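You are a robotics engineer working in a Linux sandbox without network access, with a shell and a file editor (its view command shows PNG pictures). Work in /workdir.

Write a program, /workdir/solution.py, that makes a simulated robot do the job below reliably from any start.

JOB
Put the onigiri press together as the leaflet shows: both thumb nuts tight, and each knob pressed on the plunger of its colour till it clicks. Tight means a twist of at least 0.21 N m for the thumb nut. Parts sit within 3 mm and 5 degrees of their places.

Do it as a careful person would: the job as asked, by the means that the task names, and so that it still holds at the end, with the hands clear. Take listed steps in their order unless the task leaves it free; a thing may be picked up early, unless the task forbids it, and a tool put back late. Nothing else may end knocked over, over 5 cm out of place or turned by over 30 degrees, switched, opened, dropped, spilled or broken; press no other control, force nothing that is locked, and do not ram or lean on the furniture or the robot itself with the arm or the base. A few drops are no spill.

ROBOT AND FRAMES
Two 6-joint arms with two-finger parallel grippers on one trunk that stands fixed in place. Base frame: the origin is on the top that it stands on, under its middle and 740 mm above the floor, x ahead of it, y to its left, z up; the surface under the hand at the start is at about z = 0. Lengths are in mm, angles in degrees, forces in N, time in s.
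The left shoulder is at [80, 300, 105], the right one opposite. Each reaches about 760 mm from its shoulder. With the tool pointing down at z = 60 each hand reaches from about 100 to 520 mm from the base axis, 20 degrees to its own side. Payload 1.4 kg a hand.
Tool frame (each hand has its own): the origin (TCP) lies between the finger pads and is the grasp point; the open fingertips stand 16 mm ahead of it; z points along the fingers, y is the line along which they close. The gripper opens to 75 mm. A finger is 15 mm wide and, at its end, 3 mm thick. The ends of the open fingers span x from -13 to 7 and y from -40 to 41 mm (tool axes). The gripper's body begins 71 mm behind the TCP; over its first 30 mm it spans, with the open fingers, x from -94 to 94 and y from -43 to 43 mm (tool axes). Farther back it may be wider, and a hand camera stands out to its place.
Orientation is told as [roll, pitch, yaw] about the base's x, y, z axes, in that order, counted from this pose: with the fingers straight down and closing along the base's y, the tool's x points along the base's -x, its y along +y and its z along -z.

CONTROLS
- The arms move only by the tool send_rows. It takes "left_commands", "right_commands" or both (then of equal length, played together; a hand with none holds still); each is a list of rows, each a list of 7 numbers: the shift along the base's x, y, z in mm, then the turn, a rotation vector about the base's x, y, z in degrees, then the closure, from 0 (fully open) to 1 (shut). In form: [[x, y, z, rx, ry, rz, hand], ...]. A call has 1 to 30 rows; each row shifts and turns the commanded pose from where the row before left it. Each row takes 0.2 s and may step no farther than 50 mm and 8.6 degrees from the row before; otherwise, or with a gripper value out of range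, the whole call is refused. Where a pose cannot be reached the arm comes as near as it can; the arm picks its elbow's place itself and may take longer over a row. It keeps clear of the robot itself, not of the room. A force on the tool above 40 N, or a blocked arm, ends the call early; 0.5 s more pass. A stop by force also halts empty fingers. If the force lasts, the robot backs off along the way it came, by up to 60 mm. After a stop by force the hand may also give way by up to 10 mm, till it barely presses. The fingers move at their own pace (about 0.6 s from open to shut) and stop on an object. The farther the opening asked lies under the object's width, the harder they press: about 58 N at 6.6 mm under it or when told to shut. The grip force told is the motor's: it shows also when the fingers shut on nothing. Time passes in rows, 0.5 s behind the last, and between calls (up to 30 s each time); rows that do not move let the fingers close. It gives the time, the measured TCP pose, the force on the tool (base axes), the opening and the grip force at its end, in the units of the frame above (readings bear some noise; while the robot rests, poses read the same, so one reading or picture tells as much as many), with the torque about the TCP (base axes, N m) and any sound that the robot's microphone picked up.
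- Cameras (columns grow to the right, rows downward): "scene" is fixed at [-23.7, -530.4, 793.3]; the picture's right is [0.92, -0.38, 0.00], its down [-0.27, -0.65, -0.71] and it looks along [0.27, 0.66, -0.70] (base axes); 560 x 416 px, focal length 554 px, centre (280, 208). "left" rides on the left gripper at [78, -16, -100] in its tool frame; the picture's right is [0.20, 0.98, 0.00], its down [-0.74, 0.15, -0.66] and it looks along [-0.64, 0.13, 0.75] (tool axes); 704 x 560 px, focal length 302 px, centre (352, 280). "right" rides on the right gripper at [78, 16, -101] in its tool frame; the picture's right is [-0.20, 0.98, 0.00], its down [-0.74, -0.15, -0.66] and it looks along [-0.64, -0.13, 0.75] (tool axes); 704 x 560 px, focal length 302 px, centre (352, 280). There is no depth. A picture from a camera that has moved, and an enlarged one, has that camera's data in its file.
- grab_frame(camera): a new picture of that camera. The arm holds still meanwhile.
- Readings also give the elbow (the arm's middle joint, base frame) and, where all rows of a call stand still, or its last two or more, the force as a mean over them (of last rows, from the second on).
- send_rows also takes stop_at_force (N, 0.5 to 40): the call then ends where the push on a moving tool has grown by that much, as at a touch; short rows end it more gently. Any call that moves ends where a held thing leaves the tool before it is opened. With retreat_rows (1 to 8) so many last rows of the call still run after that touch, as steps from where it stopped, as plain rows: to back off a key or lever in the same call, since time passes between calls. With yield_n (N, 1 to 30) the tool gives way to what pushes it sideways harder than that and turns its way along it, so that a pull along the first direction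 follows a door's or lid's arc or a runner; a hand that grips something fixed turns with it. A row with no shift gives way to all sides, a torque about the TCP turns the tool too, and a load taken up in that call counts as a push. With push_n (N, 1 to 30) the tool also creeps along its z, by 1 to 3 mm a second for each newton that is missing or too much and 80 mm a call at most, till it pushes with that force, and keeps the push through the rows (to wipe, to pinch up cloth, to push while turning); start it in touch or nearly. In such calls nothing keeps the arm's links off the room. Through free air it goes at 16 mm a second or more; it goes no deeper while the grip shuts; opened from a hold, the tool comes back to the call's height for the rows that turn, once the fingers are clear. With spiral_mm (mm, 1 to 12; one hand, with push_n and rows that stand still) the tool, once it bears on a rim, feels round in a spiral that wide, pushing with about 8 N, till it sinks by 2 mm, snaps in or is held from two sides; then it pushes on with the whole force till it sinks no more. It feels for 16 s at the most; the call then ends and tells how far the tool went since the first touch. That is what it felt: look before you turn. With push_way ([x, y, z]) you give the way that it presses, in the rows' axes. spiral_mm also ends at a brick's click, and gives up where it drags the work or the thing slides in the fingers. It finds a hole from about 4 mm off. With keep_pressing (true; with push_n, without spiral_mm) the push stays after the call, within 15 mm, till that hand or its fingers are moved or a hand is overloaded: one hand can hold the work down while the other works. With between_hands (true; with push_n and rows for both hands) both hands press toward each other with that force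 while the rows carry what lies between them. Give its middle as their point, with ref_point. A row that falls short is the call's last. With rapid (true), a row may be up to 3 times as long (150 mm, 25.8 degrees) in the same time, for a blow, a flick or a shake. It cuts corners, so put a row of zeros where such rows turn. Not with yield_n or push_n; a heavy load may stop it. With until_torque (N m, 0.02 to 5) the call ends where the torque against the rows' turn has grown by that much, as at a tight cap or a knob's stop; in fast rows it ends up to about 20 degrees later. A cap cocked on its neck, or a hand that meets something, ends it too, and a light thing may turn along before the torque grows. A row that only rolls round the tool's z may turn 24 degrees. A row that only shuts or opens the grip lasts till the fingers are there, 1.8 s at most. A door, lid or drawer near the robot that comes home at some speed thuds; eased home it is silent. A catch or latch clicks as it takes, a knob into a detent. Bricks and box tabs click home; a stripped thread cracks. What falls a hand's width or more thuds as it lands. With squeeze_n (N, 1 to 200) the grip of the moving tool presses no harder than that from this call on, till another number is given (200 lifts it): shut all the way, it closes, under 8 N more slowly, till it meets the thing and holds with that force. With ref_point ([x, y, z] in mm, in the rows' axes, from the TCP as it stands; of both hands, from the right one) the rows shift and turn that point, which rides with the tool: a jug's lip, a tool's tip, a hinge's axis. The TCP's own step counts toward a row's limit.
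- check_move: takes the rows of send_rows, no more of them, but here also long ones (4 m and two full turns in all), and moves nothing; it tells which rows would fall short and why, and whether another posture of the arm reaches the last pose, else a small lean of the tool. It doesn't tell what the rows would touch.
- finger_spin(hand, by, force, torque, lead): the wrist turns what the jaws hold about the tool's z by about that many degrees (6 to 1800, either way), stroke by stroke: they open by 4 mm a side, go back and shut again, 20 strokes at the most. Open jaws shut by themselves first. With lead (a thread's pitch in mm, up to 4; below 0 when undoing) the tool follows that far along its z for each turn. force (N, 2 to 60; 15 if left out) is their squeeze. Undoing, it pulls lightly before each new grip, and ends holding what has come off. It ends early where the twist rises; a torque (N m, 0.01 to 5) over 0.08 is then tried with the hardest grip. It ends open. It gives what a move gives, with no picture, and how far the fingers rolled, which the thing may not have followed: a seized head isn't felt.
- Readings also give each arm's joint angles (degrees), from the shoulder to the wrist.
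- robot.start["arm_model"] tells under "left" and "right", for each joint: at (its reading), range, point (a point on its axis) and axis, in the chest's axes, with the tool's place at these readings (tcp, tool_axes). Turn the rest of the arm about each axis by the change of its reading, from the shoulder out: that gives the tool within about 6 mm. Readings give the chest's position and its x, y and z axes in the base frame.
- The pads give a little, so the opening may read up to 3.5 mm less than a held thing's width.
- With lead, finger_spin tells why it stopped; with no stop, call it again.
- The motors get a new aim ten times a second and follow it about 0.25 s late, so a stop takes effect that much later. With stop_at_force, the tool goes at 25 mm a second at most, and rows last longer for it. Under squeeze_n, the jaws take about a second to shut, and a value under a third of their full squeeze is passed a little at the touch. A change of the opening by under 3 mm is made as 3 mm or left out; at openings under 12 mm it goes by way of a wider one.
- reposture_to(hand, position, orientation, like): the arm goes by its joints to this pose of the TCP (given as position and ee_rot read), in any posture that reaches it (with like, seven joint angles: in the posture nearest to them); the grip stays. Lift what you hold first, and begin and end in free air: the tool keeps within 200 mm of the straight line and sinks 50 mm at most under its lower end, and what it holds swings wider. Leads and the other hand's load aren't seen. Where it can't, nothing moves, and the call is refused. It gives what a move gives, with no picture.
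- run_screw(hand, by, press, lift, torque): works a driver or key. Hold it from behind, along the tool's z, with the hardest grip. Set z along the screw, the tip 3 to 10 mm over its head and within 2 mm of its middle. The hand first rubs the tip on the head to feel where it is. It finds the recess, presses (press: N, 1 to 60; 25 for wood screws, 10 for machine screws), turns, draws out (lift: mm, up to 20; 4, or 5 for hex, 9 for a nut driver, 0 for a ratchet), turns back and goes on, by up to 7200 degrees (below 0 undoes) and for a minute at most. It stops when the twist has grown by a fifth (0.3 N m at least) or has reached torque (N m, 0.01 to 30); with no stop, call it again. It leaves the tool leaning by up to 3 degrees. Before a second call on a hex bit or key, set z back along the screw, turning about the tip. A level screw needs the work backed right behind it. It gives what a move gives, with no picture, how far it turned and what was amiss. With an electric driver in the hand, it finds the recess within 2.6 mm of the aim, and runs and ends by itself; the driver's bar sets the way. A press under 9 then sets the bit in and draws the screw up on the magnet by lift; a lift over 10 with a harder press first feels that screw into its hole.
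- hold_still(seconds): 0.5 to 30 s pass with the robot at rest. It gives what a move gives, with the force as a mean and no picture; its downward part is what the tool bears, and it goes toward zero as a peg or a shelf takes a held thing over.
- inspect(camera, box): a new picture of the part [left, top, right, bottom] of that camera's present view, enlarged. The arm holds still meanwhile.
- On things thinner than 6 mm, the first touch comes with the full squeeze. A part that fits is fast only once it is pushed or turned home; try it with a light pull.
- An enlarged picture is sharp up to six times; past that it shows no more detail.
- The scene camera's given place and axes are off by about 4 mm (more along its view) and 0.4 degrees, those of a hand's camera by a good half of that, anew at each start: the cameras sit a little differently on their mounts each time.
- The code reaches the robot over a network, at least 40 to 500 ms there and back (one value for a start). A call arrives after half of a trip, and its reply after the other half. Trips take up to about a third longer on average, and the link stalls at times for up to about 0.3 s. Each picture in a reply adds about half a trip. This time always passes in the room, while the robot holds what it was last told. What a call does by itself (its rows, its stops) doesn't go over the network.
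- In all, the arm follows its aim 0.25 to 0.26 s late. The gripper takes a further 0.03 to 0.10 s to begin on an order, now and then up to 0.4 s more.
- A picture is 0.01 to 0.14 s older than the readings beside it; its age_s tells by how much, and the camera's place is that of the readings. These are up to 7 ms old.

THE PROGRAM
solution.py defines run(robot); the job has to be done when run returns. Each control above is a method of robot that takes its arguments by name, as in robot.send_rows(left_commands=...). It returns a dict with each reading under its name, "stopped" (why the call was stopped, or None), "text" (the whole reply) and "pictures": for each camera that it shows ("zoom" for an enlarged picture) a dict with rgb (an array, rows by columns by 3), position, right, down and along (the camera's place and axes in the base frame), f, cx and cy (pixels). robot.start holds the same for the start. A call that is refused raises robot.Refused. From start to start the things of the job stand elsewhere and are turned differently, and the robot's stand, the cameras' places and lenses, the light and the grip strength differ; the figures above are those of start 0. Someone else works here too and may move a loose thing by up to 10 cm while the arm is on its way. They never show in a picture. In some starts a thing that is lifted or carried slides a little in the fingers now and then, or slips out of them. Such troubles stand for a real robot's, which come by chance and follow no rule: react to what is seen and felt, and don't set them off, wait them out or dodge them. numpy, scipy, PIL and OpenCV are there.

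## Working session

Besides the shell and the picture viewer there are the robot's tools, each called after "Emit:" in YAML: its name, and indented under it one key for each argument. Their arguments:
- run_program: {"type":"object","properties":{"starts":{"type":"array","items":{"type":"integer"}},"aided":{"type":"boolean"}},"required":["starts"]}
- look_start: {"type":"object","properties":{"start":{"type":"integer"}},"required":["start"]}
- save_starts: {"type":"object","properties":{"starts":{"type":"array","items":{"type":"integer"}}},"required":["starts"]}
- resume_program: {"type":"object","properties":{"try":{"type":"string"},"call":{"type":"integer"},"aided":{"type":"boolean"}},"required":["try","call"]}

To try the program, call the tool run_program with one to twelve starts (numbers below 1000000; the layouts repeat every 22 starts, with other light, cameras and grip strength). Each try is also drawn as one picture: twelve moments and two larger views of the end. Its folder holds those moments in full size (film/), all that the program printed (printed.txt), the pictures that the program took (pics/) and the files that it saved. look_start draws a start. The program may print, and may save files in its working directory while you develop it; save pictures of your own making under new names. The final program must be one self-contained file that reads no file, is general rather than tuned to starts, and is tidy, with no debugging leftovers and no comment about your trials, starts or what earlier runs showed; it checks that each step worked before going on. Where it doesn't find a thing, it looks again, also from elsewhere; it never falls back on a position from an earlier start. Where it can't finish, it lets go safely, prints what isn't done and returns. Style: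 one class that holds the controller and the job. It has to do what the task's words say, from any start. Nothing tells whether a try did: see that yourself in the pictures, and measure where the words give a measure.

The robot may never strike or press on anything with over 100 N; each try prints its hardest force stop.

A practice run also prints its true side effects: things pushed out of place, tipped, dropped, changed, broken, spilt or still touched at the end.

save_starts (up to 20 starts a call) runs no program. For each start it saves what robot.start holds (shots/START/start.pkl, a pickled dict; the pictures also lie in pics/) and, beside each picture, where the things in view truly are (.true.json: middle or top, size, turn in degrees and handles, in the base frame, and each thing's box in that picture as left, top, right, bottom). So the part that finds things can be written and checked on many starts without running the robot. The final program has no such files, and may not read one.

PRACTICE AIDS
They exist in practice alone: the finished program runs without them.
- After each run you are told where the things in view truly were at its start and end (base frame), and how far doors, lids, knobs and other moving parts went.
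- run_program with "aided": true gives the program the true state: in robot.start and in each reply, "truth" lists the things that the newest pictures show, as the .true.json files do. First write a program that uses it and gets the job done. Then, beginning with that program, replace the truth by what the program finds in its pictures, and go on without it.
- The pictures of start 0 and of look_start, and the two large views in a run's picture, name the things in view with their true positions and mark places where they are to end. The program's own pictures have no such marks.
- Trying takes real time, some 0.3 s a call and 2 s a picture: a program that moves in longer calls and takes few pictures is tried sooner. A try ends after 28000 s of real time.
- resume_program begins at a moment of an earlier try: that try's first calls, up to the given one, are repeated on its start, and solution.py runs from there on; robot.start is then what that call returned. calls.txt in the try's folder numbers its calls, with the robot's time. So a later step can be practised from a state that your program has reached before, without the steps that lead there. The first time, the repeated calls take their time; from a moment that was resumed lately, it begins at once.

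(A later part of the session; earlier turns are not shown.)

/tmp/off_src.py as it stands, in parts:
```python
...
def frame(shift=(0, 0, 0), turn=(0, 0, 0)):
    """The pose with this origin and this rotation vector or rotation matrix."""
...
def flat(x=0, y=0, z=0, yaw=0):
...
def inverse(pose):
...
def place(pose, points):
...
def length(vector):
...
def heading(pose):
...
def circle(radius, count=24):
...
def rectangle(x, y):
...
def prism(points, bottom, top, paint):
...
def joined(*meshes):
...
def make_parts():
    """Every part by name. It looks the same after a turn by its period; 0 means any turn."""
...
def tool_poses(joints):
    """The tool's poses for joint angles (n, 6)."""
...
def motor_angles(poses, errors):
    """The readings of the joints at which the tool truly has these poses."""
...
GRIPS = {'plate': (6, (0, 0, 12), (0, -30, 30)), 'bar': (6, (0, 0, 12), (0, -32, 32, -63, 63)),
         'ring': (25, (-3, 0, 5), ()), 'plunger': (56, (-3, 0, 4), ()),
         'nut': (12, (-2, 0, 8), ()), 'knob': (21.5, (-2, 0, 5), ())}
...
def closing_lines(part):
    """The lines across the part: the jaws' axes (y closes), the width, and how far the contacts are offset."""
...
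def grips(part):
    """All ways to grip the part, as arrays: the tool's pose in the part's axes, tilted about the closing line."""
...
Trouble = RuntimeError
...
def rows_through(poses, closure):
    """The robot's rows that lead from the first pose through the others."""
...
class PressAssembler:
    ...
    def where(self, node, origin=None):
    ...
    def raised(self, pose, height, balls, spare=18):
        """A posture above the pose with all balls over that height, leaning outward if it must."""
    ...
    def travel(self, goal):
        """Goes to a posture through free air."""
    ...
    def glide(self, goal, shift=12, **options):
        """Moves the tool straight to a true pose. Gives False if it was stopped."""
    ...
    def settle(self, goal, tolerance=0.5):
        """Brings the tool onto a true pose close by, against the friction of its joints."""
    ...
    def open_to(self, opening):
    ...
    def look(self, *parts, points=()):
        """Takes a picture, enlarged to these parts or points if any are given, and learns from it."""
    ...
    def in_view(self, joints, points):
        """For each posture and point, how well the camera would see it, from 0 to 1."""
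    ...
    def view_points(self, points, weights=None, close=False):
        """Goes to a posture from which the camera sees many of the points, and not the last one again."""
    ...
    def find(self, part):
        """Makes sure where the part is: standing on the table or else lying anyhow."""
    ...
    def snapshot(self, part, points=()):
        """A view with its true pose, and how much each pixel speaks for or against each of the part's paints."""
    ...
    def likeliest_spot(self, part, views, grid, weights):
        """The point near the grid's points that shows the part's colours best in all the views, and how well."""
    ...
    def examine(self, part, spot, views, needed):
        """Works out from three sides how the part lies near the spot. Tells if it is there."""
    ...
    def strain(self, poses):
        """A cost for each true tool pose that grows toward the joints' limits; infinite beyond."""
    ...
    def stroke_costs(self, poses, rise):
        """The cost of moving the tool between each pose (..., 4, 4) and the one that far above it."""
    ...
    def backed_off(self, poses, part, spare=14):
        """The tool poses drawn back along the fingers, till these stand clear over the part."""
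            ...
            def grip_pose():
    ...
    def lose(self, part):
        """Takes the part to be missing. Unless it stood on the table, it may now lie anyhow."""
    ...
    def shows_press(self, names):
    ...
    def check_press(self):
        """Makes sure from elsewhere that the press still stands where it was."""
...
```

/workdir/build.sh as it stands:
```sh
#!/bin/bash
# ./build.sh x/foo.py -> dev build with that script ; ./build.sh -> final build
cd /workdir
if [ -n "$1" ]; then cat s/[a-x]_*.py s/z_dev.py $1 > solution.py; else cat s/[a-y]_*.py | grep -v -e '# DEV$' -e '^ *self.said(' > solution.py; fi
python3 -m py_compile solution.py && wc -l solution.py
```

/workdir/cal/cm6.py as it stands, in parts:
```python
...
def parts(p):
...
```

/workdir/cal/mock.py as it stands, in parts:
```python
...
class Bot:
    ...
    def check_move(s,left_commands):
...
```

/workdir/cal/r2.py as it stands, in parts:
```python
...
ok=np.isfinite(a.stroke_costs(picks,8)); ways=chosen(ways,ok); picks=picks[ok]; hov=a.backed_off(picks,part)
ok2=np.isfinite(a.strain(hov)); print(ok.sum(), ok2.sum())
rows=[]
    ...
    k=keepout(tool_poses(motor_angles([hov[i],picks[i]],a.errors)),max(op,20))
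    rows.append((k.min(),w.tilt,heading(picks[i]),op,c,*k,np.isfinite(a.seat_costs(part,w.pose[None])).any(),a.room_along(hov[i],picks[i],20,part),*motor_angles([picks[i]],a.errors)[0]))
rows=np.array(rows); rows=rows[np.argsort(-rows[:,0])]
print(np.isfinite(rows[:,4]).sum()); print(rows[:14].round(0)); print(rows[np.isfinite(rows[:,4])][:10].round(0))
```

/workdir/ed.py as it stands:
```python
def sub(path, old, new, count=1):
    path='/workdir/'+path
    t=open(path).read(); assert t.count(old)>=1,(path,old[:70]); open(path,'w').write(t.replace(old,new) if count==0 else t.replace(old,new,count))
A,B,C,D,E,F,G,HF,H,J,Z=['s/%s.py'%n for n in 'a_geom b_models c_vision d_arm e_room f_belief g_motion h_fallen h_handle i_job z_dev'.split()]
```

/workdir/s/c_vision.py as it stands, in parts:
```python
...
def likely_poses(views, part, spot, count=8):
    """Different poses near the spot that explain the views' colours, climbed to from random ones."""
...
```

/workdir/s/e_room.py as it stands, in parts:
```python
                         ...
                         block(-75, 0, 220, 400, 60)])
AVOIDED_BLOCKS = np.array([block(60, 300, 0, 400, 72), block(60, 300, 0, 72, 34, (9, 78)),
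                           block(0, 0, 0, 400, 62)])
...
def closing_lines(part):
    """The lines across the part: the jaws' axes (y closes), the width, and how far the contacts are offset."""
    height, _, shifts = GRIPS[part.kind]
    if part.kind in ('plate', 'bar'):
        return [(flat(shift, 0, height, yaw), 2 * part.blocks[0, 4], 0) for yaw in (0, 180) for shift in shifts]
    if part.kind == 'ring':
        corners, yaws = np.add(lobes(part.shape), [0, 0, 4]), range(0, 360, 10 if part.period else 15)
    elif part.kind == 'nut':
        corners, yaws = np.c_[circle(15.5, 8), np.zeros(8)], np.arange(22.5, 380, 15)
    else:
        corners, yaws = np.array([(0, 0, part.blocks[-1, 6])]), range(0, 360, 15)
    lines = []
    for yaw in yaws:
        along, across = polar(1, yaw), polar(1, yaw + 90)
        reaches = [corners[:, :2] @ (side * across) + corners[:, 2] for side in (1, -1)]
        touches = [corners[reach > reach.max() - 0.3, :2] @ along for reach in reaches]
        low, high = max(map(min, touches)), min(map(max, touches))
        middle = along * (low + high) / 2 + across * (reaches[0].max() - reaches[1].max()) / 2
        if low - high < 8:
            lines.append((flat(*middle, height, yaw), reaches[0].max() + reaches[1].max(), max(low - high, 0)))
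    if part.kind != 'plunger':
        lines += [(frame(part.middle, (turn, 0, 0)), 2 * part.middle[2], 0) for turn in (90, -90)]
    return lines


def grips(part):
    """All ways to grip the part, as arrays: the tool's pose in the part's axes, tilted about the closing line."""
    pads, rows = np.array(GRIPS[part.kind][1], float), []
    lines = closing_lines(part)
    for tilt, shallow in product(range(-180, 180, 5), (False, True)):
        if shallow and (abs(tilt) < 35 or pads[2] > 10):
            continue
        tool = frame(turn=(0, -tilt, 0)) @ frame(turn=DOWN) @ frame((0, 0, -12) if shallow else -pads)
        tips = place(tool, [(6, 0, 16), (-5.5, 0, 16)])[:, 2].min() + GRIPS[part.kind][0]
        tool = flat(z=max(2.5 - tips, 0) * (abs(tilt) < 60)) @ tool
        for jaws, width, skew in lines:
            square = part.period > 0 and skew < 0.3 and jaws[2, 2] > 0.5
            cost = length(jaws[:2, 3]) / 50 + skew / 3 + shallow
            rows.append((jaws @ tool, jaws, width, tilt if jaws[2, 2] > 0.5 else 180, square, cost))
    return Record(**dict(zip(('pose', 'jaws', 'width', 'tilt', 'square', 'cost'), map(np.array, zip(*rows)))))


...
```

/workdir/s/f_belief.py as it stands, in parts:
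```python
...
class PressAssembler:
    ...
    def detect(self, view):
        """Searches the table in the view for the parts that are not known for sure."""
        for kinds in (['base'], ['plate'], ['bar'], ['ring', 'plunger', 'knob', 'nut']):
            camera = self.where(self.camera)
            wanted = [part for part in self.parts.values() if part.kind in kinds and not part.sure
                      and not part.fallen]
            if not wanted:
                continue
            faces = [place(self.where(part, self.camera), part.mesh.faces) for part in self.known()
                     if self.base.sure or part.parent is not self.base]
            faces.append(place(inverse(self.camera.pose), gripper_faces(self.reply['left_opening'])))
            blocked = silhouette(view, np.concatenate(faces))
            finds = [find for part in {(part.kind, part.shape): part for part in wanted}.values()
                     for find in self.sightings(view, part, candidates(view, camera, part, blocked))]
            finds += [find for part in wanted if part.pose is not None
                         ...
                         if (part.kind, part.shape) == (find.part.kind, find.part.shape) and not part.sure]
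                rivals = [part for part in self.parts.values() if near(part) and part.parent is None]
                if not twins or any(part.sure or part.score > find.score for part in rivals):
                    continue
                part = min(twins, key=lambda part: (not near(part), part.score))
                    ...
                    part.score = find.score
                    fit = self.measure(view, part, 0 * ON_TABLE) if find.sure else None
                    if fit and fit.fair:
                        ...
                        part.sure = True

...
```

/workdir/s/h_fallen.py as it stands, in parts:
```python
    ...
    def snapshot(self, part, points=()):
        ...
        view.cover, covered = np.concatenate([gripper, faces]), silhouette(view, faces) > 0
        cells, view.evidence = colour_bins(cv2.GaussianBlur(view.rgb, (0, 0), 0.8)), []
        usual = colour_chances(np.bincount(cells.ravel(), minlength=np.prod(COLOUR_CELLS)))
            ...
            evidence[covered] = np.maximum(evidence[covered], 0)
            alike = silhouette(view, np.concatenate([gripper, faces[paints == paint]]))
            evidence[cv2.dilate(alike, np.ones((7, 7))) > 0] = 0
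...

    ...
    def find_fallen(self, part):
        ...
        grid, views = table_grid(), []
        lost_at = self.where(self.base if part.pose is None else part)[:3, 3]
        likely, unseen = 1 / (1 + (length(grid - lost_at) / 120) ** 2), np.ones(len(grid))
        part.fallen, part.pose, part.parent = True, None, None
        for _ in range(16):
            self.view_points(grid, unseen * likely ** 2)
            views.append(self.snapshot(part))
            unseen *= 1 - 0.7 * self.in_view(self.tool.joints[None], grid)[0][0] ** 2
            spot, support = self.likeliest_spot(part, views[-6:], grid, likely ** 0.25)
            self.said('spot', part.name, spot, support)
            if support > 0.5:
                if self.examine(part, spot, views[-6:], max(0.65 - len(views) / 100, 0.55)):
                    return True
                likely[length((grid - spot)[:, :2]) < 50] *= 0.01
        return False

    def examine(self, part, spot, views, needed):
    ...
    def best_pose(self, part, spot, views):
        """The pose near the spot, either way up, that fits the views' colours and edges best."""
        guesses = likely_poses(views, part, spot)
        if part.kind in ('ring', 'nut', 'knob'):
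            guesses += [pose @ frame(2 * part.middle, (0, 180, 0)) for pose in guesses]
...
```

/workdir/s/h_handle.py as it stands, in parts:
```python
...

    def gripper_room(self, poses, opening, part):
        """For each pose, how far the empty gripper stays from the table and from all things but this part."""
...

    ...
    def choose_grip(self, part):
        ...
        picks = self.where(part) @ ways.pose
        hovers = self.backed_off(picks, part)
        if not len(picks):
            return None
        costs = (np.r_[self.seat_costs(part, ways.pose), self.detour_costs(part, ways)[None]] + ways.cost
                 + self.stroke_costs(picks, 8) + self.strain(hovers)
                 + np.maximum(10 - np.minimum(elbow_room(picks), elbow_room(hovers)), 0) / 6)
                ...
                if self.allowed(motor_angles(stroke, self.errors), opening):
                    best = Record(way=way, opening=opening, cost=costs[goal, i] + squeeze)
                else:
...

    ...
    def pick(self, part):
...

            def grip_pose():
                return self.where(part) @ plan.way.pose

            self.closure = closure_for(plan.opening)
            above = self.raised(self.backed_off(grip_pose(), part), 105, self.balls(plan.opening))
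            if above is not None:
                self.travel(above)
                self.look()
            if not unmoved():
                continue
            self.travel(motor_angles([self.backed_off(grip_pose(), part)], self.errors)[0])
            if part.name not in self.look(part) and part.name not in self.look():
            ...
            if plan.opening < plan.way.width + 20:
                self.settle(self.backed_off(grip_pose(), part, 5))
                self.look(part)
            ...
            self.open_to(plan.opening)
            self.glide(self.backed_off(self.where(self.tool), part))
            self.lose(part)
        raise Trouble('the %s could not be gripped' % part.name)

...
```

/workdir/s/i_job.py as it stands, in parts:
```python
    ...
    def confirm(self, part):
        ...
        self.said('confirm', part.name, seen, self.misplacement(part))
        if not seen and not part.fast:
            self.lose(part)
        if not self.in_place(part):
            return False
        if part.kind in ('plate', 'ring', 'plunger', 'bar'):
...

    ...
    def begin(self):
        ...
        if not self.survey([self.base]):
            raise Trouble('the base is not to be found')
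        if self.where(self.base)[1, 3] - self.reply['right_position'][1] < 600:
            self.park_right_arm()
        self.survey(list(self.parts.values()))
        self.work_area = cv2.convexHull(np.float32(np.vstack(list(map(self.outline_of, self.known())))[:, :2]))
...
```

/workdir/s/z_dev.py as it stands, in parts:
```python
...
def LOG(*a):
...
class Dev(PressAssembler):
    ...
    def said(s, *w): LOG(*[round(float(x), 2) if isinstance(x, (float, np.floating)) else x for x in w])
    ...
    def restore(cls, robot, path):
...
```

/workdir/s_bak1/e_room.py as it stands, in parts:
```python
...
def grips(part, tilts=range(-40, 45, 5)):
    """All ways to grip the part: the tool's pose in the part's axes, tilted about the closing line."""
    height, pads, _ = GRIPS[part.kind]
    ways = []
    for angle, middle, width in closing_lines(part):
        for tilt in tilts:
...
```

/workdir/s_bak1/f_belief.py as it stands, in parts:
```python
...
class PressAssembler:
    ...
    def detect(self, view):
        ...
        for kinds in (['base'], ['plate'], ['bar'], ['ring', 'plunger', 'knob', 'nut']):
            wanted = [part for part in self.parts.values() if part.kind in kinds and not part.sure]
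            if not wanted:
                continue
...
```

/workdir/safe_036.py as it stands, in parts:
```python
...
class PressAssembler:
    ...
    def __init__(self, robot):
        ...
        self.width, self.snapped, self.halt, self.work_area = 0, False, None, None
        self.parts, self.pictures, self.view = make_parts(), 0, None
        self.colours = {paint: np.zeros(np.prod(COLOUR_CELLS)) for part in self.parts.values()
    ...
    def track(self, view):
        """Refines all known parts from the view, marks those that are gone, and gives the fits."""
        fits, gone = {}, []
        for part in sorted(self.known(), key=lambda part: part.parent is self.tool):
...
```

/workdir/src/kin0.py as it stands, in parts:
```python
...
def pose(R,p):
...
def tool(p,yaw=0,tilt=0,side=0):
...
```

```bash
cd /workdir; grep CHECKP runs/042_start219/log.txt | head -8 | cut -c1-80; cat > x/t9.py <<'E'

def run(robot):
    a = Dev.restore(robot, '042_start219/triangle_plunger')
    part = a.parts['round plunger']
    ways = grips(part); picks = a.where(part) @ ways.pose
    def chk(path, tag):
        poses = tool_poses(path)
        lead = tool_poses(np.linspace(a.tool.joints, path[0], 5)[1:-1])
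        r = robot.check_move(left_commands=rows_through([a.command, *lead, *poses], a.closure))
        LOG(tag, r['text'][:420].replace('\n', ' | '))
    a.open_to(36)
    for rnd in range(2):
        for tilt, yaw in ((-5, -105), (0, -105), (5, -105), (-5, -90), (0, 180)):
            i = np.flatnonzero((ways.tilt == tilt) & (abs((np.array([heading(p) for p in picks]) - yaw + 180) % 360 - 180) < 3))[0]
            h = a.backed_off(picks[i], part)
            chk(motor_angles([h, picks[i] @ frame((0, 0, 1.5)), flat(z=8) @ picks[i]], a.errors), (tilt, yaw))
        if not rnd: a.travel(np.array([-55, -15, 110, 75, 90, 22.]))
E
./build.sh x/t9.py
```

```text
[17 t32] CHECKPOINT survey call 17
[52 t79] CHECKPOINT mould_plate call 52
[104 t131] CHECKPOINT heart_ring call 104
[155 t177] CHECKPOINT triangle_ring call 155
[181 t212] CHECKPOINT round_ring call 181
[207 t248] CHECKPOINT heart_plunger call 207
[236 t282] CHECKPOINT triangle_plunger call 236
[355 t368] CHECKPOINT round_plunger call 355
2283 solution.py
```

Emit:
resume_program:
  try: "042_start219"
  call: 236

```text
start 219: the program ran to its end; ended at 287 s after 13 calls; force stops 0; side effects: none; picture: runs/043_start219/film.png
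truly, at the start (base frame, mm): onigiri press base middle [367.0, 483.0, 57.0], turned -91.0 degrees; mould plate middle [467.0, 501.0, 9.0], turned -92.0 degrees; heart ring middle [243.0, 537.0, 18.0], turned -7.0 degrees; heart plunger middle [261.0, 635.0, 45.0], turned 150.0 degrees; triangle ring middle [210.0, 329.0, 18.0], turned 101.0 degrees; triangle plunger middle [416.0, 265.0, 45.0], turned 108.0 degrees; round ring middle [327.0, 237.0, 18.0], turned 83.0 degrees; round plunger middle [127.0, 367.0, 45.0], turned 99.0 degrees; guide bar middle [540.0, 470.0, 6.0], turned -91.0 degrees; pink knob middle [112.0, 525.0, 15.0], turned 33.0 degrees; yellow knob middle [493.0, 670.0, 15.0], turned 62.0 degrees; green knob middle [414.0, 670.0, 15.0], turned -129.0 degrees; thumb nut middle [258.0, 420.0, 9.0], turned -171.0 degrees; thumb nut middle [91.0, 660.0, 9.0], turned 164.0 degrees; bento box middle [370.0, -125.0, 23.0], turned -90.0 degrees; bento lid middle [500.0, -125.0, 20.0], turned -92.0 degrees
truly, at the end (base frame, mm): onigiri press base middle [367.0, 483.0, 57.0], turned -91.0 degrees; mould plate middle [368.0, 483.0, 29.0], turned -91.0 degrees; heart ring middle [369.0, 547.0, 49.0], turned -91.0 degrees; heart plunger middle [369.0, 548.0, 82.0], turned -91.0 degrees; triangle ring middle [365.0, 479.0, 49.0], turned 149.0 degrees; triangle plunger middle [364.0, 479.0, 82.0], turned 149.0 degrees; round ring middle [366.0, 420.0, 49.0], turned -161.0 degrees; round plunger middle [127.0, 367.0, 45.0], turned 99.0 degrees; guide bar middle [540.0, 470.0, 6.0], turned -91.0 degrees; pink knob middle [112.0, 525.0, 15.0], turned 33.0 degrees; yellow knob middle [493.0, 670.0, 15.0], turned 62.0 degrees; green knob middle [414.0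, 670.0, 15.0], turned -129.0 degrees; thumb nut middle [258.0, 420.0, 9.0], turned -171.0 degrees; thumb nut middle [91.0, 660.0, 9.0], turned 164.0 degrees; bento box middle [370.0, -125.0, 23.0], turned -90.0 degrees; bento lid middle [500.0, -125.0, 20.0], turned -92.0 degrees
```

```bash
cd /workdir; grep "^\[" runs/043_start219/log.txt | cut -c1-520
```

```text
[237 t283] (-5, -105) left hand would fall short: row 5, 6 (row 5: the arm would meet the robot's body; short by 13.0 mm and 0.0 degrees; no clear posture reaches the last pose from here; it does with the tool turned by [-3.0, -15.0, 1.0] degrees about the base axes)
[237 t283] (0, -105) left hand would fall short: row 5, 6 (row 5: the arm would meet the robot's body; short by 14.0 mm and 0.0 degrees; no clear posture reaches the last pose from here; it does with the tool turned by [-13.0, -8.0, 0.0] degrees about the base axes)
[237 t283] (5, -105) left hand would fall short: row 5, 6 (row 5: the arm would meet the robot's body; short by 22.0 mm and 0.0 degrees; no clear posture reaches the last pose from here; it does with the tool turned by [-13.0, -8.0, -1.0] degrees about the base axes)
[237 t283] (-5, -90) left hand would fall short: row 5, 6 (row 5: the arm would meet the robot's body; short by 16.0 mm and 0.0 degrees; no clear posture reaches the last pose from here; it does with the tool turned by [0.0, 15.0, -1.0] degrees about the base axes)
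[237 t283] (0, 180) left hand would fall short: row 5, 6 (row 5: the arm would meet the robot's body; short by 30.0 mm and 0.0 degrees; no clear posture reaches the last pose from here; it does with the tool turned by [-15.0, 0.0, 0.0] degrees about the base axes)
[239 t286] lag [-0.9   1.08 -0.1   0.13  0.12 -0.31]
[239 t286] (-5, -105) left hand would fall short: row 5 (row 5: the arm would meet the robot's body; short by 11.0 mm and 0.0 degrees; no clear posture reaches the last pose from here; it does with the tool turned by [-3.0, -15.0, 1.0] degrees about the base axes)
[239 t286] (0, -105) left hand would fall short: row 5 (row 5: the arm would meet the robot's body; short by 9.0 mm and 0.0 degrees; no clear posture reaches the last pose from here; it does with the tool turned by [-13.0, -8.0, 0.0] degrees about the base axes)
[239 t286] (5, -105) left hand would fall short: row 5, 6 (row 5: the arm would meet the robot's body; short by 43.0 mm and 0.0 degrees; no clear posture reaches the last pose from here; it does with the tool turned by [-13.0, -8.0, -1.0] degrees about the base axes)
[239 t286] (-5, -90) left hand would fall short: row 5, 6 (row 5: the arm would meet the robot's body; short by 27.0 mm and 0.0 degrees; no clear posture reaches the last pose from here; it does with the tool turned by [-10.0, -11.0, 1.0] degrees about the base axes)
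[239 t286] (0, 180) left hand would fall short: row 5, 6 (row 5: the arm would meet the robot's body; short by 32.0 mm and 0.0 degrees; no clear posture reaches the last pose from here; it does with the tool turned by [-15.0, 0.0, 0.0] degrees about the base axes)
```

```bash
cd /workdir; grep -n "def silhouette" -A16 s/c_vision.py; grep -n "def prism" -A6 s/b_models.py; grep -n "^def block(" -A6 s/b_models.py; grep -n "missed" s/*.py x/drop*.py | cut -c1-140
```

```text
176:def silhouette(view, faces):
177-    """The pixels that triangles in the camera's axes cover."""
178-    faces = faces[(faces[:, :, 2] > 5).all(1)]
179-    return fill(np.zeros(view.rgb.shape[:2], np.uint8), pixels(view, faces) - 0.5)
180-
181-
182-def paint_samples(view, mesh, pose, cover):
183-    """Pixels (row, column) spread over the mesh's visible faces, and the paint that each should show."""
184-    painted = mesh.paint != ''
185-    faces, paints = place(pose, mesh.faces[painted]), mesh.paint[painted]
186-    sizes = -(np.cross(faces[:, 1] - faces[:, 0], faces[:, 2] - faces[:, 0]) * unit(faces.mean(1))).sum(1)
187-    random = np.random.default_rng(0)
188-    which = random.choice(len(faces), 300, p=np.maximum(sizes, 0) / np.maximum(sizes, 0).sum())
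189-    points = (faces[which] * random.dirichlet((1, 1, 1), 300)[:, :, None]).sum(1)
190-    shown = in_picture(view, points) & ~hidden(points, np.concatenate([cover, place(pose, mesh.faces)]))
191-    return [((row, column), paint) for (column, row), paint
192-            in zip(pixels(view, points[shown]).astype(int), paints[which[shown]])]
71:def prism(points, bottom, top, paint):
72-    return solid([(points, bottom), (points, top)], paint)
73-
74-
75-def hole(radius, x, z):
76-    rim = np.c_[circle(radius) + [x, 0], np.full(24, z)]
77-    onward = np.roll(rim, -1, 0)
87:def block(x, y, bottom, top, radius=0, half=(0, 0)):
88-    """An upright box with round corners, for distances: middle, half sizes and corner radius."""
89-    return [x, y, (bottom + top) / 2, *half, (top - bottom) / 2, radius]
90-
91-
92-def shape_blocks(shape, margin, bottom, top, x=0):
93-    circles = lobes(shape) + ([] if shape == 'round' else [(0, 0, 16.5)])
s/f_belief.py:35:        self.parts, self.pictures, self.view, self.missed = make_parts(), 0, None, []
s/f_belief.py:200:        fits, gone, self.missed = {}, [], []
s/f_belief.py:215:                self.missed.append(part.name)
s/i_job.py:83:            if not self.shows_press(self.look()) and self.shows_press(self.missed):
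```

```bash
cd /workdir; python3 - <<'E'
from ed import *
sub(F,"self.parts, self.pictures, self.view, self.missed = make_parts(), 0, None, []","self.parts, self.pictures, self.view = make_parts(), 0, None")
sub(F,"fits, gone, self.missed = {}, [], []","fits, gone = {}, []")
sub(F,"                self.missed.append(part.name)\n","")
sub(J,'''            self.travel(above)
            if not self.shows_press(self.look()) and self.shows_press(self.missed):
                self.check_press()
''','''            self.travel(above)
        if not self.shows_press(self.look()):
            self.check_press()
''')
sub(J,'''        if not seen and not part.fast:
            self.lose(part)
''','''        if not seen and not part.fast:
            self.check_press()
            self.lose(part)
''')
sub(J,'''            raise Trouble('the base is not to be found')
        if part and part.parent is self.base and''','''            raise Trouble('the base is not to be found')
        if self.base.absence > 0.8:
            self.check_press()
        if part and part.parent is self.base and''')
# detector hints for fallen parts
sub(F,'''            wanted = [part for part in self.parts.values() if part.kind in kinds and not part.sure
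                      and not part.fallen]
''','''            wanted = [part for part in self.parts.values() if part.kind in kinds and not part.sure]
''')
sub(F,"if find.sure else None","if find.sure and not part.fallen else None")
sub(HF,'''        lost_at = self.where(self.base if part.pose is None else part)[:3, 3]
        likely, unseen = 1 / (1 + (length(grid - lost_at) / 120) ** 2), np.ones(len(grid))
        part.fallen, part.pose, part.parent = True, None, None
        for _ in range(16):
            self.view_points(grid, unseen * likely ** 2)
            views.append(self.snapshot(part))
            unseen *= 1 - 0.7 * self.in_view(self.tool.joints[None], grid)[0][0] ** 2
            spot, support = self.likeliest_spot(part, views[-6:], grid, likely ** 0.25)
            self.said('spot', part.name, spot, support)
            if support > 0.5:
                if self.examine(part, spot, views[-6:], max(0.65 - len(views) / 100, 0.55)):
                    return True
                likely[length((grid - spot)[:, :2]) < 50] *= 0.01
        return False
''','''        lost, reach = (self.base, 400) if part.pose is None else (part, 130)
        likely, unseen = 1 / (1 + (length(grid - self.where(lost)[:3, 3]) / reach) ** 2), np.ones(len(grid))
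        part.fallen, part.pose, part.parent, part.score, tried = True, None, None, 0, []
        for _ in range(16):
            self.view_points(grid, unseen * likely ** 2)
            views.append(self.snapshot(part))
            unseen *= 1 - 0.7 * self.in_view(self.tool.joints[None], grid)[0][0] ** 2
            spot, support = self.likeliest_spot(part, views[-6:], grid, likely ** 0.25)
            if part.pose is not None and all(length((part.pose[:3, 3] - other)[:2]) > 30 for other in tried):
                spot, support = place(part.pose, part.middle), 1
            self.said('spot', part.name, spot, support)
            if support > 0.5:
                if self.examine(part, spot, views[-6:], max(0.65 - len(views) / 100, 0.55)):
                    return True
                tried.append(spot)
                likely[length((grid - spot)[:, :2]) < 50] *= 0.01
            part.pose, part.score = None, 0
        return False
''')
sub(HF,'''        guesses = likely_poses(views, part, spot)
''','''        guesses = likely_poses(views, part, spot) + [part.pose] * (part.pose is not None)
''')
sub(HF,'''        cells, view.evidence = colour_bins''','''        robot = np.concatenate([gripper, place(inverse(view.pose), ROBOT_FEET)])
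        cells, view.evidence = colour_bins''')
sub(HF,"np.concatenate([gripper, faces[paints == paint]])","np.concatenate([robot, faces[paints == paint]])")
sub(E,'''AVOIDED_BLOCKS =''','''ROBOT_FEET = joined(prism(circle(42) + (60, 300), 0, 130, ''), prism(rectangle(36, 100) + (60, 300), 0, 14, ''),
                    prism(circle(54), 0, 125, '')).faces
AVOIDED_BLOCKS =''')
# higher grip on a stem, and hovers that lean less
sub(E,'''            lines.append((flat(*middle, height, yaw), reaches[0].max() + reaches[1].max(), max(low - high, 0)))
    if part.kind != 'plunger':
        lines += [(frame(part.middle, (turn, 0, 0)), 2 * part.middle[2], 0) for turn in (90, -90)]
    return lines
''','''            lines.append((flat(*middle, height, yaw), reaches[0].max() + reaches[1].max(), max(low - high, 0)))
    if part.kind == 'plunger':
        return lines + [(flat(z=18) @ jaws, width, skew) for jaws, width, skew in lines]
    return lines + [(frame(part.middle, (turn, 0, 0)), 2 * part.middle[2], 0) for turn in (90, -90)]
''')
sub(E,"            cost = length(jaws[:2, 3]) / 50 + skew / 3 + shallow\n","            cost = length(jaws[:2, 3]) / 50 + skew / 3 + shallow + 1.5 * (jaws[2, 3] > height)\n")
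sub(E,'''    pads, rows = np.array(GRIPS[part.kind][1], float), []
    lines = closing_lines(part)
''','''    height, pads, _ = GRIPS[part.kind]
    lines, rows = closing_lines(part), []
''')
sub(E,"frame((0, 0, -12) if shallow else -pads)","frame((0, 0, -12) if shallow else np.negative(pads))")
sub(E,"[:, 2].min() + GRIPS[part.kind][0]","[:, 2].min() + height")
sub(H,'''    def gripper_room(self''','''    def hovers_over(self, picks, part):
        """The same, turned about the fingers' closing line where the arm can't reach them otherwise."""
        turns = np.array([0, 10, -10, 20, -20])
        options = np.array([self.backed_off(picks @ frame(turn=(0, turn, 0)), part) for turn in turns])
        costs = np.array([self.strain(poses) for poses in options]) + abs(turns[:, None]) / 8
        return options[costs.argmin(0), np.arange(len(picks))], costs.min(0)

    def gripper_room(self''')
sub(H,'''        hovers = self.backed_off(picks, part)
        if not len(picks):
            return None
''','''        if not len(picks):
            return None
        hovers, hover_costs = self.hovers_over(picks, part)
''')
sub(H,"+ self.stroke_costs(picks, 8) + self.strain(hovers)","+ self.stroke_costs(picks, 8) + hover_costs")
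sub(H,"best = Record(way=way, opening=opening, cost=costs[goal, i] + squeeze)","""best = Record(way=way, hover=inverse(self.where(part)) @ hovers[i], opening=opening,
                                  cost=costs[goal, i] + squeeze)""")
sub(H,'''                return self.where(part) @ plan.way.pose

''','''                return self.where(part) @ plan.way.pose

            def hover_pose():
                return self.where(part) @ plan.hover

''')
sub(H,"self.raised(self.backed_off(grip_pose(), part), 105","self.raised(hover_pose(), 105")
sub(H,"motor_angles([self.backed_off(grip_pose(), part)], self.errors)","motor_angles([hover_pose()], self.errors)")
sub(H,"self.settle(self.backed_off(grip_pose(), part, 5))","self.settle(self.backed_off(hover_pose() @ frame((0, 0, 9)), part, 5))")
sub(H,"            self.glide(self.backed_off(self.where(self.tool), part))\n","            self.glide(hover_pose())\n")
E
grep -n "def likely_poses" -A32 s/c_vision.py | tail -8
cd cal; sed -i 's/ok2=np.isfinite(a.strain(hov))/hov,hc=a.hovers_over(picks,part);ok2=np.isfinite(hc)/; s/,w.tilt,heading/,w.tilt,w.pose[2,3],heading/; s/rows\[:,4\]/rows[:,5]/g; s/print(rows\[:14\].round(0)); //' r2.py; python3 r2.py
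```

```text
329-    found, shapes = [], []
330-    for i in np.argsort(-scores)[:200]:
331-        shape = place(poses[i], part.corners - part.middle)
332-        if len(found) < count and all(other.query(shape)[0].mean() > 3.5 for other in shapes):
333-            found.append(poses[i] @ frame(-part.middle))
334-            shapes.append(KDTree(shape))
335-    return found
336-
[125.13 367.98   0.3   -0.01   0.08   0.08] [-0.21 -0.02  0.29 -0.56 -0.95 -1.6   0.04 -0.04  0.32 -2.75  0.96 -1.16 -0.05 -0.53  0.01 -0.25 -0.45  0.35  0.04 -0.02  0.04]
710 235
74
[[  13.  -25.   79. -105.   36.    0.   13.   14.    1.   20.  -60.   -6.  130.   81.   85.   15.]
 [  12.  -15.   79. -105.   36.    0.   13.   12.    1.   20.  -58.  -16.  133.   78.   87.   18.]
 [  11.  -20.   79. -105.   36.    0.   11.   13.    1.   19.  -59.  -11.  132.   80.   86.   17.]
 [  10.  -25.   79. -120.   36.    4.   18.   10.    1.    2.  -52.   -5.  129.   81.   88.    9.]
 [  10.  -10.   78. -105.   36.    0.   10.   10.    1.   19.  -57.  -21.  135.   77.   88.   20.]
 [  10.  -20.   61. -105.   36.    0.   11.   10.    1.   19.  -59.  -10.  135.   75.   86.   17.]
 [  10.  -25.   61. -105.   36.    0.   15.   10.    1.   21.  -60.   -4.  133.   77.   85.   15.]
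 [   9.  -15.   61. -105.   36.    0.   14.    9.    1.   21.  -58.  -15.  136.   74.   87.   18.]
 [   9.  -10.   60. -105.   36.    0.   10.    9.    1.   19.  -57.  -20.  138.   72.   88.   20.]
 [   9.  -25.   61.  -90.   36.    0.   10.    9.    1.   29.  -68.   -7.  135.   76.   83.   22.]]
```

```bash
cd /workdir/cal; (python3 mock.py 0 1 2 3 4 5 6 7 8 9 10 > /tmp/m1.txt 2>&1 & python3 mock.py 11 12 13 14 15 16 17 18 19 20 21 > /tmp/m2.txt 2>&1; wait); cat /tmp/m1.txt /tmp/m2.txt | cut -c1-160 | grep -v "s chk [0-9]* picks 13"; cd ..; ./build.sh x/drop.py
```

```text
1 13s chk 55 heri:0/10 trri:40/4 yekn:-15/4 picks 14
2 11s chk 27 heri:45/5 picks 13
3 11s chk 33 grkn:-15/5 picks 13
4 10s chk 30 grkn:-35/4 picks 13
8 10s chk 31 trri:-10/4 picks 13
14 11s chk 26 yekn:-10/5 picks 13
16 11s chk 27 mopl:10/4 sethnu:-15/8 picks 13
18 10s chk 18 heri:10/4 picks 13
20 11s chk 30 heri:5/4 picks 13
21 9s chk 20 ropl:0/6 picks 13
2335 solution.py
```

Emit:
run_program:
  starts: [219,221,223,224,225,226]
  aided: true

```text
start 219: the program ran to its end; ended at 1338 s after 897 calls; force stops 0; side effects: none; picture: runs/044_start219/film.png
truly, at the start (base frame, mm): onigiri press base middle [367.0, 483.0, 57.0], turned -91.0 degrees; mould plate middle [467.0, 501.0, 9.0], turned -92.0 degrees; heart ring middle [243.0, 537.0, 18.0], turned -7.0 degrees; heart plunger middle [261.0, 635.0, 45.0], turned 150.0 degrees; triangle ring middle [210.0, 329.0, 18.0], turned 101.0 degrees; triangle plunger middle [416.0, 265.0, 45.0], turned 108.0 degrees; round ring middle [327.0, 237.0, 18.0], turned 83.0 degrees; round plunger middle [127.0, 367.0, 45.0], turned 99.0 degrees; guide bar middle [540.0, 470.0, 6.0], turned -91.0 degrees; pink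 knob middle [112.0, 525.0, 15.0], turned 33.0 degrees; yellow knob middle [493.0, 670.0, 15.0], turned 62.0 degrees; green knob middle [414.0, 670.0, 15.0], turned -129.0 degrees; thumb nut middle [258.0, 420.0, 9.0], turned -171.0 degrees; thumb nut middle [91.0, 660.0, 9.0], turned 164.0 degrees; bento box middle [370.0, -125.0, 23.0], turned -90.0 degrees; bento lid middle [500.0, -125.0, 20.0], turned -92.0 degrees
truly, at the end (base frame, mm): onigiri press base middle [367.0, 483.0, 57.0], turned -91.0 degrees; mould plate middle [368.0, 484.0, 29.0], turned -91.0 degrees; heart ring middle [368.0, 547.0, 49.0], turned -91.0 degrees; heart plunger middle [369.0, 547.0, 82.0], turned -91.0 degrees; triangle ring middle [365.0, 479.0, 49.0], turned 149.0 degrees; triangle plunger middle [364.0, 479.0, 82.0], turned 149.0 degrees; round ring middle [367.0, 421.0, 49.0], turned -160.0 degrees; round plunger middle [366.0, 421.0, 82.0], turned -79.0 degrees; guide bar middle [367.0, 483.0, 97.0], turned -91.0 degrees; pink knob middle [112.0, 525.0, 15.0], turned 33.0 degrees; yellow knob middle [493.0, 670.0, 15.0], turned 62.0 degrees; green knob middle [414.0, 670.0, 15.0], turned -129.0 degrees; thumb nut middle [369.0, 599.0, 111.0], turned 151.0 degrees; thumb nut middle [209.0, 506.0, 9.0], turned 37.0 degrees; bento box middle [370.0, -125.0, 23.0], turned -90.0 degrees; bento lid middle [500.0, -125.0, 20.0], turned -92.0 degrees
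Trying again, as dropped.
Trying again, as dropped.
Trying again, as there is no way to grip the second thumb nut.
Trying again, as there is no way to grip the second thumb nut.
Trying again, as there is no way to grip the second thumb nut.
Trying again, as the second thumb nut is not to be found.
Trying again, as there is no way to grip the second thumb nut.
END ['second thumb nut', 'pink knob', 'yellow knob', 'green knob'] cpu 249

start 221: the program ran to its end; ended at 1639 s after 1097 calls; force stops 0; side effects: none; picture: runs/044_start221/film.png
truly, at the start (base frame, mm): onigiri press base middle [256.0, 129.0, 57.0], turned -94.0 degrees; mould plate middle [404.0, 135.0, 9.0], turned -88.0 degrees; heart ring middle [110.0, 169.0, 18.0], turned 117.0 degrees; heart plunger middle [163.0, -55.0, 45.0], turned 8.0 degrees; triangle ring middle [93.0, 37.0, 18.0], turned 11.0 degrees; triangle plunger middle [296.0, -105.0, 45.0], turned 114.0 degrees; round ring middle [429.0, -131.0, 18.0], turned 81.0 degrees; round plunger middle [398.0, -35.0, 45.0], turned 71.0 degrees; guide bar middle [489.0, 144.0, 6.0], turned 91.0 degrees; pink knob middle [282.0, 338.0, 15.0], turned 60.0 degrees; yellow knob middle [160.0, 252.0, 15.0], turned -112.0 degrees; green knob middle [170.0, 311.0, 15.0], turned 162.0 degrees; thumb nut middle [351.0, 325.0, 9.0], turned 0.0 degrees; thumb nut middle [454.0, 333.0, 9.0], turned 32.0 degrees; upper bento tier middle [405.0, -265.0, 26.0], turned -87.0 degrees; green divider middle [270.0, -285.0, 25.0], turned -90.0 degrees
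truly, at the end (base frame, mm): onigiri press base middle [256.0, 129.0, 57.0], turned -94.0 degrees; mould plate middle [257.0, 128.0, 29.0], turned -94.0 degrees; heart ring middle [260.0, 192.0, 49.0], turned -94.0 degrees; heart plunger middle [260.0, 192.0, 82.0], turned -94.0 degrees; triangle ring middle [254.0, 132.0, 49.0], turned 27.0 degrees; triangle plunger middle [253.0, 125.0, 82.0], turned 146.0 degrees; round ring middle [252.0, 66.0, 49.0], turned 63.0 degrees; round plunger middle [251.0, 66.0, 82.0], turned 67.0 degrees; guide bar middle [256.0, 129.0, 97.0], turned 86.0 degrees; pink knob middle [260.0, 192.0, 128.0], turned 9.0 degrees; yellow knob middle [355.0, 310.0, 15.0], turned 75.0 degrees; green knob middle [170.0, 311.0, 15.0], turned 162.0 degrees; thumb nut middle [264.0, 245.0, 111.0], turned -27.0 degrees; thumb nut middle [248.0, 13.0, 111.0], turned -71.0 degrees; pink band middle [190.0, -440.0, 50.0], turned -90.0 degrees; bento box middle [320.0, -475.0, 23.0], turned -90.0 degrees
Trying again, as the press is not where it was.
Trying again, as dropped.
Trying again, as dropped.
Trying again, as dropped.
Trying again, as dropped.
END ['yellow knob', 'green knob'] cpu 166

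start 223: the program ran to its end; ended at 1694 s after 1268 calls; force stops 0; side effects: none; picture: runs/044_start223/film.png
truly, at the start (base frame, mm): onigiri press base middle [326.0, 270.0, 57.0], turned -91.0 degrees; mould plate middle [420.0, 260.0, 9.0], turned -89.0 degrees; heart ring middle [345.0, 483.0, 18.0], turned 91.0 degrees; heart plunger middle [185.0, 194.0, 45.0], turned -44.0 degrees; triangle ring middle [232.0, 308.0, 18.0], turned -101.0 degrees; triangle plunger middle [246.0, 1.0, 45.0], turned -25.0 degrees; round ring middle [151.0, 97.0, 18.0], turned -132.0 degrees; round plunger middle [455.0, 94.0, 45.0], turned -86.0 degrees; guide bar middle [527.0, 230.0, 6.0], turned -95.0 degrees; pink knob middle [212.0, 381.0, 15.0], turned 165.0 degrees; yellow knob middle [420.0, 447.0, 15.0], turned 8.0 degrees; green knob middle [145.0, 297.0, 15.0], turned 121.0 degrees; thumb nut middle [470.0, 396.0, 9.0], turned -95.0 degrees; folded blue t-shirt middle [205.0, 659.0, 30.0], turned -89.0 degrees; folded blue t-shirt middle [211.0, 665.0, 10.0], turned -91.0 degrees; bento box middle [370.0, -325.0, 23.0], turned -90.0 degrees
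truly, at the end (base frame, mm): onigiri press base middle [326.0, 269.0, 57.0], turned -91.0 degrees; mould plate middle [326.0, 269.0, 29.0], turned -92.0 degrees; heart ring middle [327.0, 333.0, 49.0], turned -92.0 degrees; heart plunger middle [327.0, 332.0, 82.0], turned -93.0 degrees; triangle ring middle [323.0, 266.0, 49.0], turned 146.0 degrees; triangle plunger middle [324.0, 273.0, 82.0], turned 24.0 degrees; round ring middle [324.0, 206.0, 49.0], turned 1.0 degrees; round plunger middle [325.0, 206.0, 82.0], turned -71.0 degrees; guide bar middle [326.0, 270.0, 97.0], turned 89.0 degrees; pink knob middle [327.0, 332.0, 128.0], turned 120.0 degrees; yellow knob middle [326.0, 269.0, 128.0], turned 9.0 degrees; green knob middle [325.0, 206.0, 128.0], turned 133.0 degrees; thumb nut middle [324.0, 154.0, 111.0], turned -24.0 degrees; thumb nut middle [328.0, 385.0, 111.0], turned 70.0 degrees; pink band middle [240.0, -290.0, 50.0], turned -90.0 degrees; bento box middle [370.0, -325.0, 23.0], turned -90.0 degrees
Trying again, as the heart plunger does not lie right in the fingers.
Trying again, as the heart plunger does not lie right in the fingers.
Trying again, as dropped.
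Trying again, as dropped.
Trying again, as dropped.
Trying again, as the press is not where it was.
Trying again, as the second thumb nut does not go into its place.
Trying again, as dropped.
END [] cpu 183

start 224: the program ran to its end; ended at 94 s after 50 calls; force stops 0; side effects: none; picture: runs/044_start224/film.png
truly, at the start (base frame, mm): onigiri press base middle [349.0, 174.0, 57.0], turned -87.0 degrees; mould plate middle [453.0, 175.0, 9.0], turned -91.0 degrees; heart ring middle [324.0, 363.0, 18.0], turned 136.0 degrees; heart plunger middle [307.0, -76.0, 45.0], turned 130.0 degrees; triangle ring middle [238.0, 109.0, 18.0], turned 103.0 degrees; triangle plunger middle [477.0, -70.0, 45.0], turned 78.0 degrees; round ring middle [123.0, 103.0, 18.0], turned -118.0 degrees; round plunger middle [376.0, -38.0, 45.0], turned -1.0 degrees; guide bar middle [520.0, 177.0, 6.0], turned -88.0 degrees; pink knob middle [223.0, 302.0, 15.0], turned -164.0 degrees; yellow knob middle [225.0, 378.0, 15.0], turned 53.0 degrees; green knob middle [143.0, 314.0, 15.0], turned 90.0 degrees; thumb nut middle [460.0, 386.0, 9.0], turned -101.0 degrees; thumb nut middle [439.0, 321.0, 9.0], turned 119.0 degrees; green divider middle [320.0, -275.0, 25.0], turned -90.0 degrees; green divider middle [320.0, -235.0, 25.0], turned -90.0 degrees
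truly, at the end (base frame, mm): onigiri press base middle [349.0, 174.0, 57.0], turned -87.0 degrees; mould plate middle [453.0, 175.0, 9.0], turned -91.0 degrees; heart ring middle [324.0, 363.0, 18.0], turned 136.0 degrees; heart plunger middle [307.0, -76.0, 45.0], turned 130.0 degrees; triangle ring middle [238.0, 109.0, 18.0], turned 103.0 degrees; triangle plunger middle [477.0, -70.0, 45.0], turned 78.0 degrees; round ring middle [123.0, 103.0, 18.0], turned -118.0 degrees; round plunger middle [376.0, -38.0, 45.0], turned -1.0 degrees; guide bar middle [520.0, 177.0, 6.0], turned -88.0 degrees; pink knob middle [223.0, 302.0, 15.0], turned -164.0 degrees; yellow knob middle [225.0, 378.0, 15.0], turned 53.0 degrees; green knob middle [143.0, 314.0, 15.0], turned 90.0 degrees; thumb nut middle [460.0, 386.0, 9.0], turned -101.0 degrees; thumb nut middle [439.0, 321.0, 9.0], turned 119.0 degrees; pink band middle [240.0, -390.0, 50.0], turned -90.0 degrees; green divider middle [320.0, -155.0, 25.0], turned -90.0 degrees
CRASH

start 225: the program ran to its end; ended at 977 s after 721 calls; force stops 0; side effects: none; picture: runs/044_start225/film.png
truly, at the start (base frame, mm): onigiri press base middle [364.0, 183.0, 57.0], turned -90.0 degrees; mould plate middle [465.0, 170.0, 9.0], turned -88.0 degrees; heart ring middle [187.0, 376.0, 18.0], turned 123.0 degrees; heart plunger middle [105.0, 135.0, 45.0], turned 74.0 degrees; triangle ring middle [101.0, 58.0, 18.0], turned 153.0 degrees; triangle plunger middle [253.0, 5.0, 45.0], turned -172.0 degrees; round ring middle [212.0, 185.0, 18.0], turned -95.0 degrees; round plunger middle [186.0, -77.0, 45.0], turned -74.0 degrees; guide bar middle [534.0, 145.0, 6.0], turned -89.0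 degrees; pink knob middle [266.0, 109.0, 15.0], turned 69.0 degrees; yellow knob middle [375.0, 359.0, 15.0], turned -156.0 degrees; green knob middle [229.0, 274.0, 15.0], turned 94.0 degrees; thumb nut middle [509.0, 396.0, 9.0], turned -7.0 degrees; thumb nut middle [519.0, 315.0, 9.0], turned 105.0 degrees; green divider middle [320.0, -275.0, 25.0], turned -90.0 degrees; green divider middle [320.0, -235.0, 25.0], turned -90.0 degrees
truly, at the end (base frame, mm): onigiri press base middle [364.0, 183.0, 57.0], turned -90.0 degrees; mould plate middle [364.0, 183.0, 29.0], turned -90.0 degrees; heart ring middle [363.0, 246.0, 49.0], turned -91.0 degrees; heart plunger middle [364.0, 246.0, 82.0], turned -89.0 degrees; triangle ring middle [368.0, 183.0, 49.0], turned -89.0 degrees; triangle plunger middle [368.0, 183.0, 82.0], turned -90.0 degrees; round ring middle [365.0, 120.0, 49.0], turned 23.0 degrees; round plunger middle [364.0, 119.0, 82.0], turned -31.0 degrees; guide bar middle [364.0, 182.0, 97.0], turned -90.0 degrees; pink knob middle [364.0, 246.0, 128.0], turned 132.0 degrees; yellow knob middle [364.0, 183.0, 128.0], turned 84.0 degrees; green knob middle [364.0, 119.0, 128.0], turned 38.0 degrees; thumb nut middle [365.0, 67.0, 111.0], turned -67.0 degrees; thumb nut middle [364.0, 299.0, 111.0], turned 113.0 degrees; pink band middle [240.0, -390.0, 50.0], turned -90.0 degrees; bento box middle [370.0, -425.0, 23.0], turned -90.0 degrees
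Trying again, as dropped.
Trying again, as the mould plate is in doubt.
Trying again, as dropped.
Trying again, as dropped.
END [] cpu 73

start 226: the program ran to its end; ended at 1163 s after 728 calls; force stops 0; side effects: none; picture: runs/044_start226/film.png
truly, at the start (base frame, mm): onigiri press base middle [357.0, 344.0, 57.0], turned -97.0 degrees; mould plate middle [469.0, 393.0, 9.0], turned -93.0 degrees; heart ring middle [150.0, 489.0, 18.0], turned -68.0 degrees; heart plunger middle [298.0, 132.0, 45.0], turned -120.0 degrees; triangle ring middle [216.0, 292.0, 18.0], turned -127.0 degrees; triangle plunger middle [499.0, 134.0, 45.0], turned -119.0 degrees; round ring middle [148.0, 140.0, 18.0], turned -59.0 degrees; round plunger middle [240.0, 410.0, 45.0], turned 170.0 degrees; guide bar middle [540.0, 370.0, 6.0], turned -91.0 degrees; pink knob middle [69.0, 564.0, 15.0], turned 20.0 degrees; yellow knob middle [244.0, 568.0, 15.0], turned -159.0 degrees; green knob middle [179.0, 410.0, 15.0], turned -150.0 degrees; thumb nut middle [425.0, 611.0, 9.0], turned -179.0 degrees; thumb nut middle [320.0, 563.0, 9.0], turned -126.0 degrees; bento box middle [370.0, -225.0, 23.0], turned -90.0 degrees; folded blue t-shirt middle [205.0, 759.0, 30.0], turned -89.0 degrees
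truly, at the end (base frame, mm): onigiri press base middle [356.0, 344.0, 57.0], turned -97.0 degrees; mould plate middle [356.0, 345.0, 29.0], turned -97.0 degrees; heart ring middle [363.0, 407.0, 49.0], turned -97.0 degrees; heart plunger middle [363.0, 407.0, 82.0], turned -97.0 degrees; triangle ring middle [354.0, 348.0, 49.0], turned 23.0 degrees; triangle plunger middle [359.0, 342.0, 82.0], turned -98.0 degrees; round ring middle [348.0, 282.0, 49.0], turned 71.0 degrees; round plunger middle [348.0, 281.0, 82.0], turned 134.0 degrees; guide bar middle [356.0, 344.0, 97.0], turned -97.0 degrees; pink knob middle [363.0, 407.0, 128.0], turned -47.0 degrees; yellow knob middle [355.0, 343.0, 128.0], turned 149.0 degrees; green knob middle [348.0, 281.0, 128.0], turned 127.0 degrees; thumb nut middle [343.0, 229.0, 111.0], turned 110.0 degrees; thumb nut middle [370.0, 460.0, 111.0], turned -165.0 degrees; bento box middle [370.0, -225.0, 23.0], turned -90.0 degrees; bento lid middle [500.0, -225.0, 20.0], turned -92.0 degrees
Trying again, as dropped.
Trying again, as dropped.
Trying again, as there is no way to grip the guide bar.
Trying again, as the press is not where it was.
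END [] cpu 108
```

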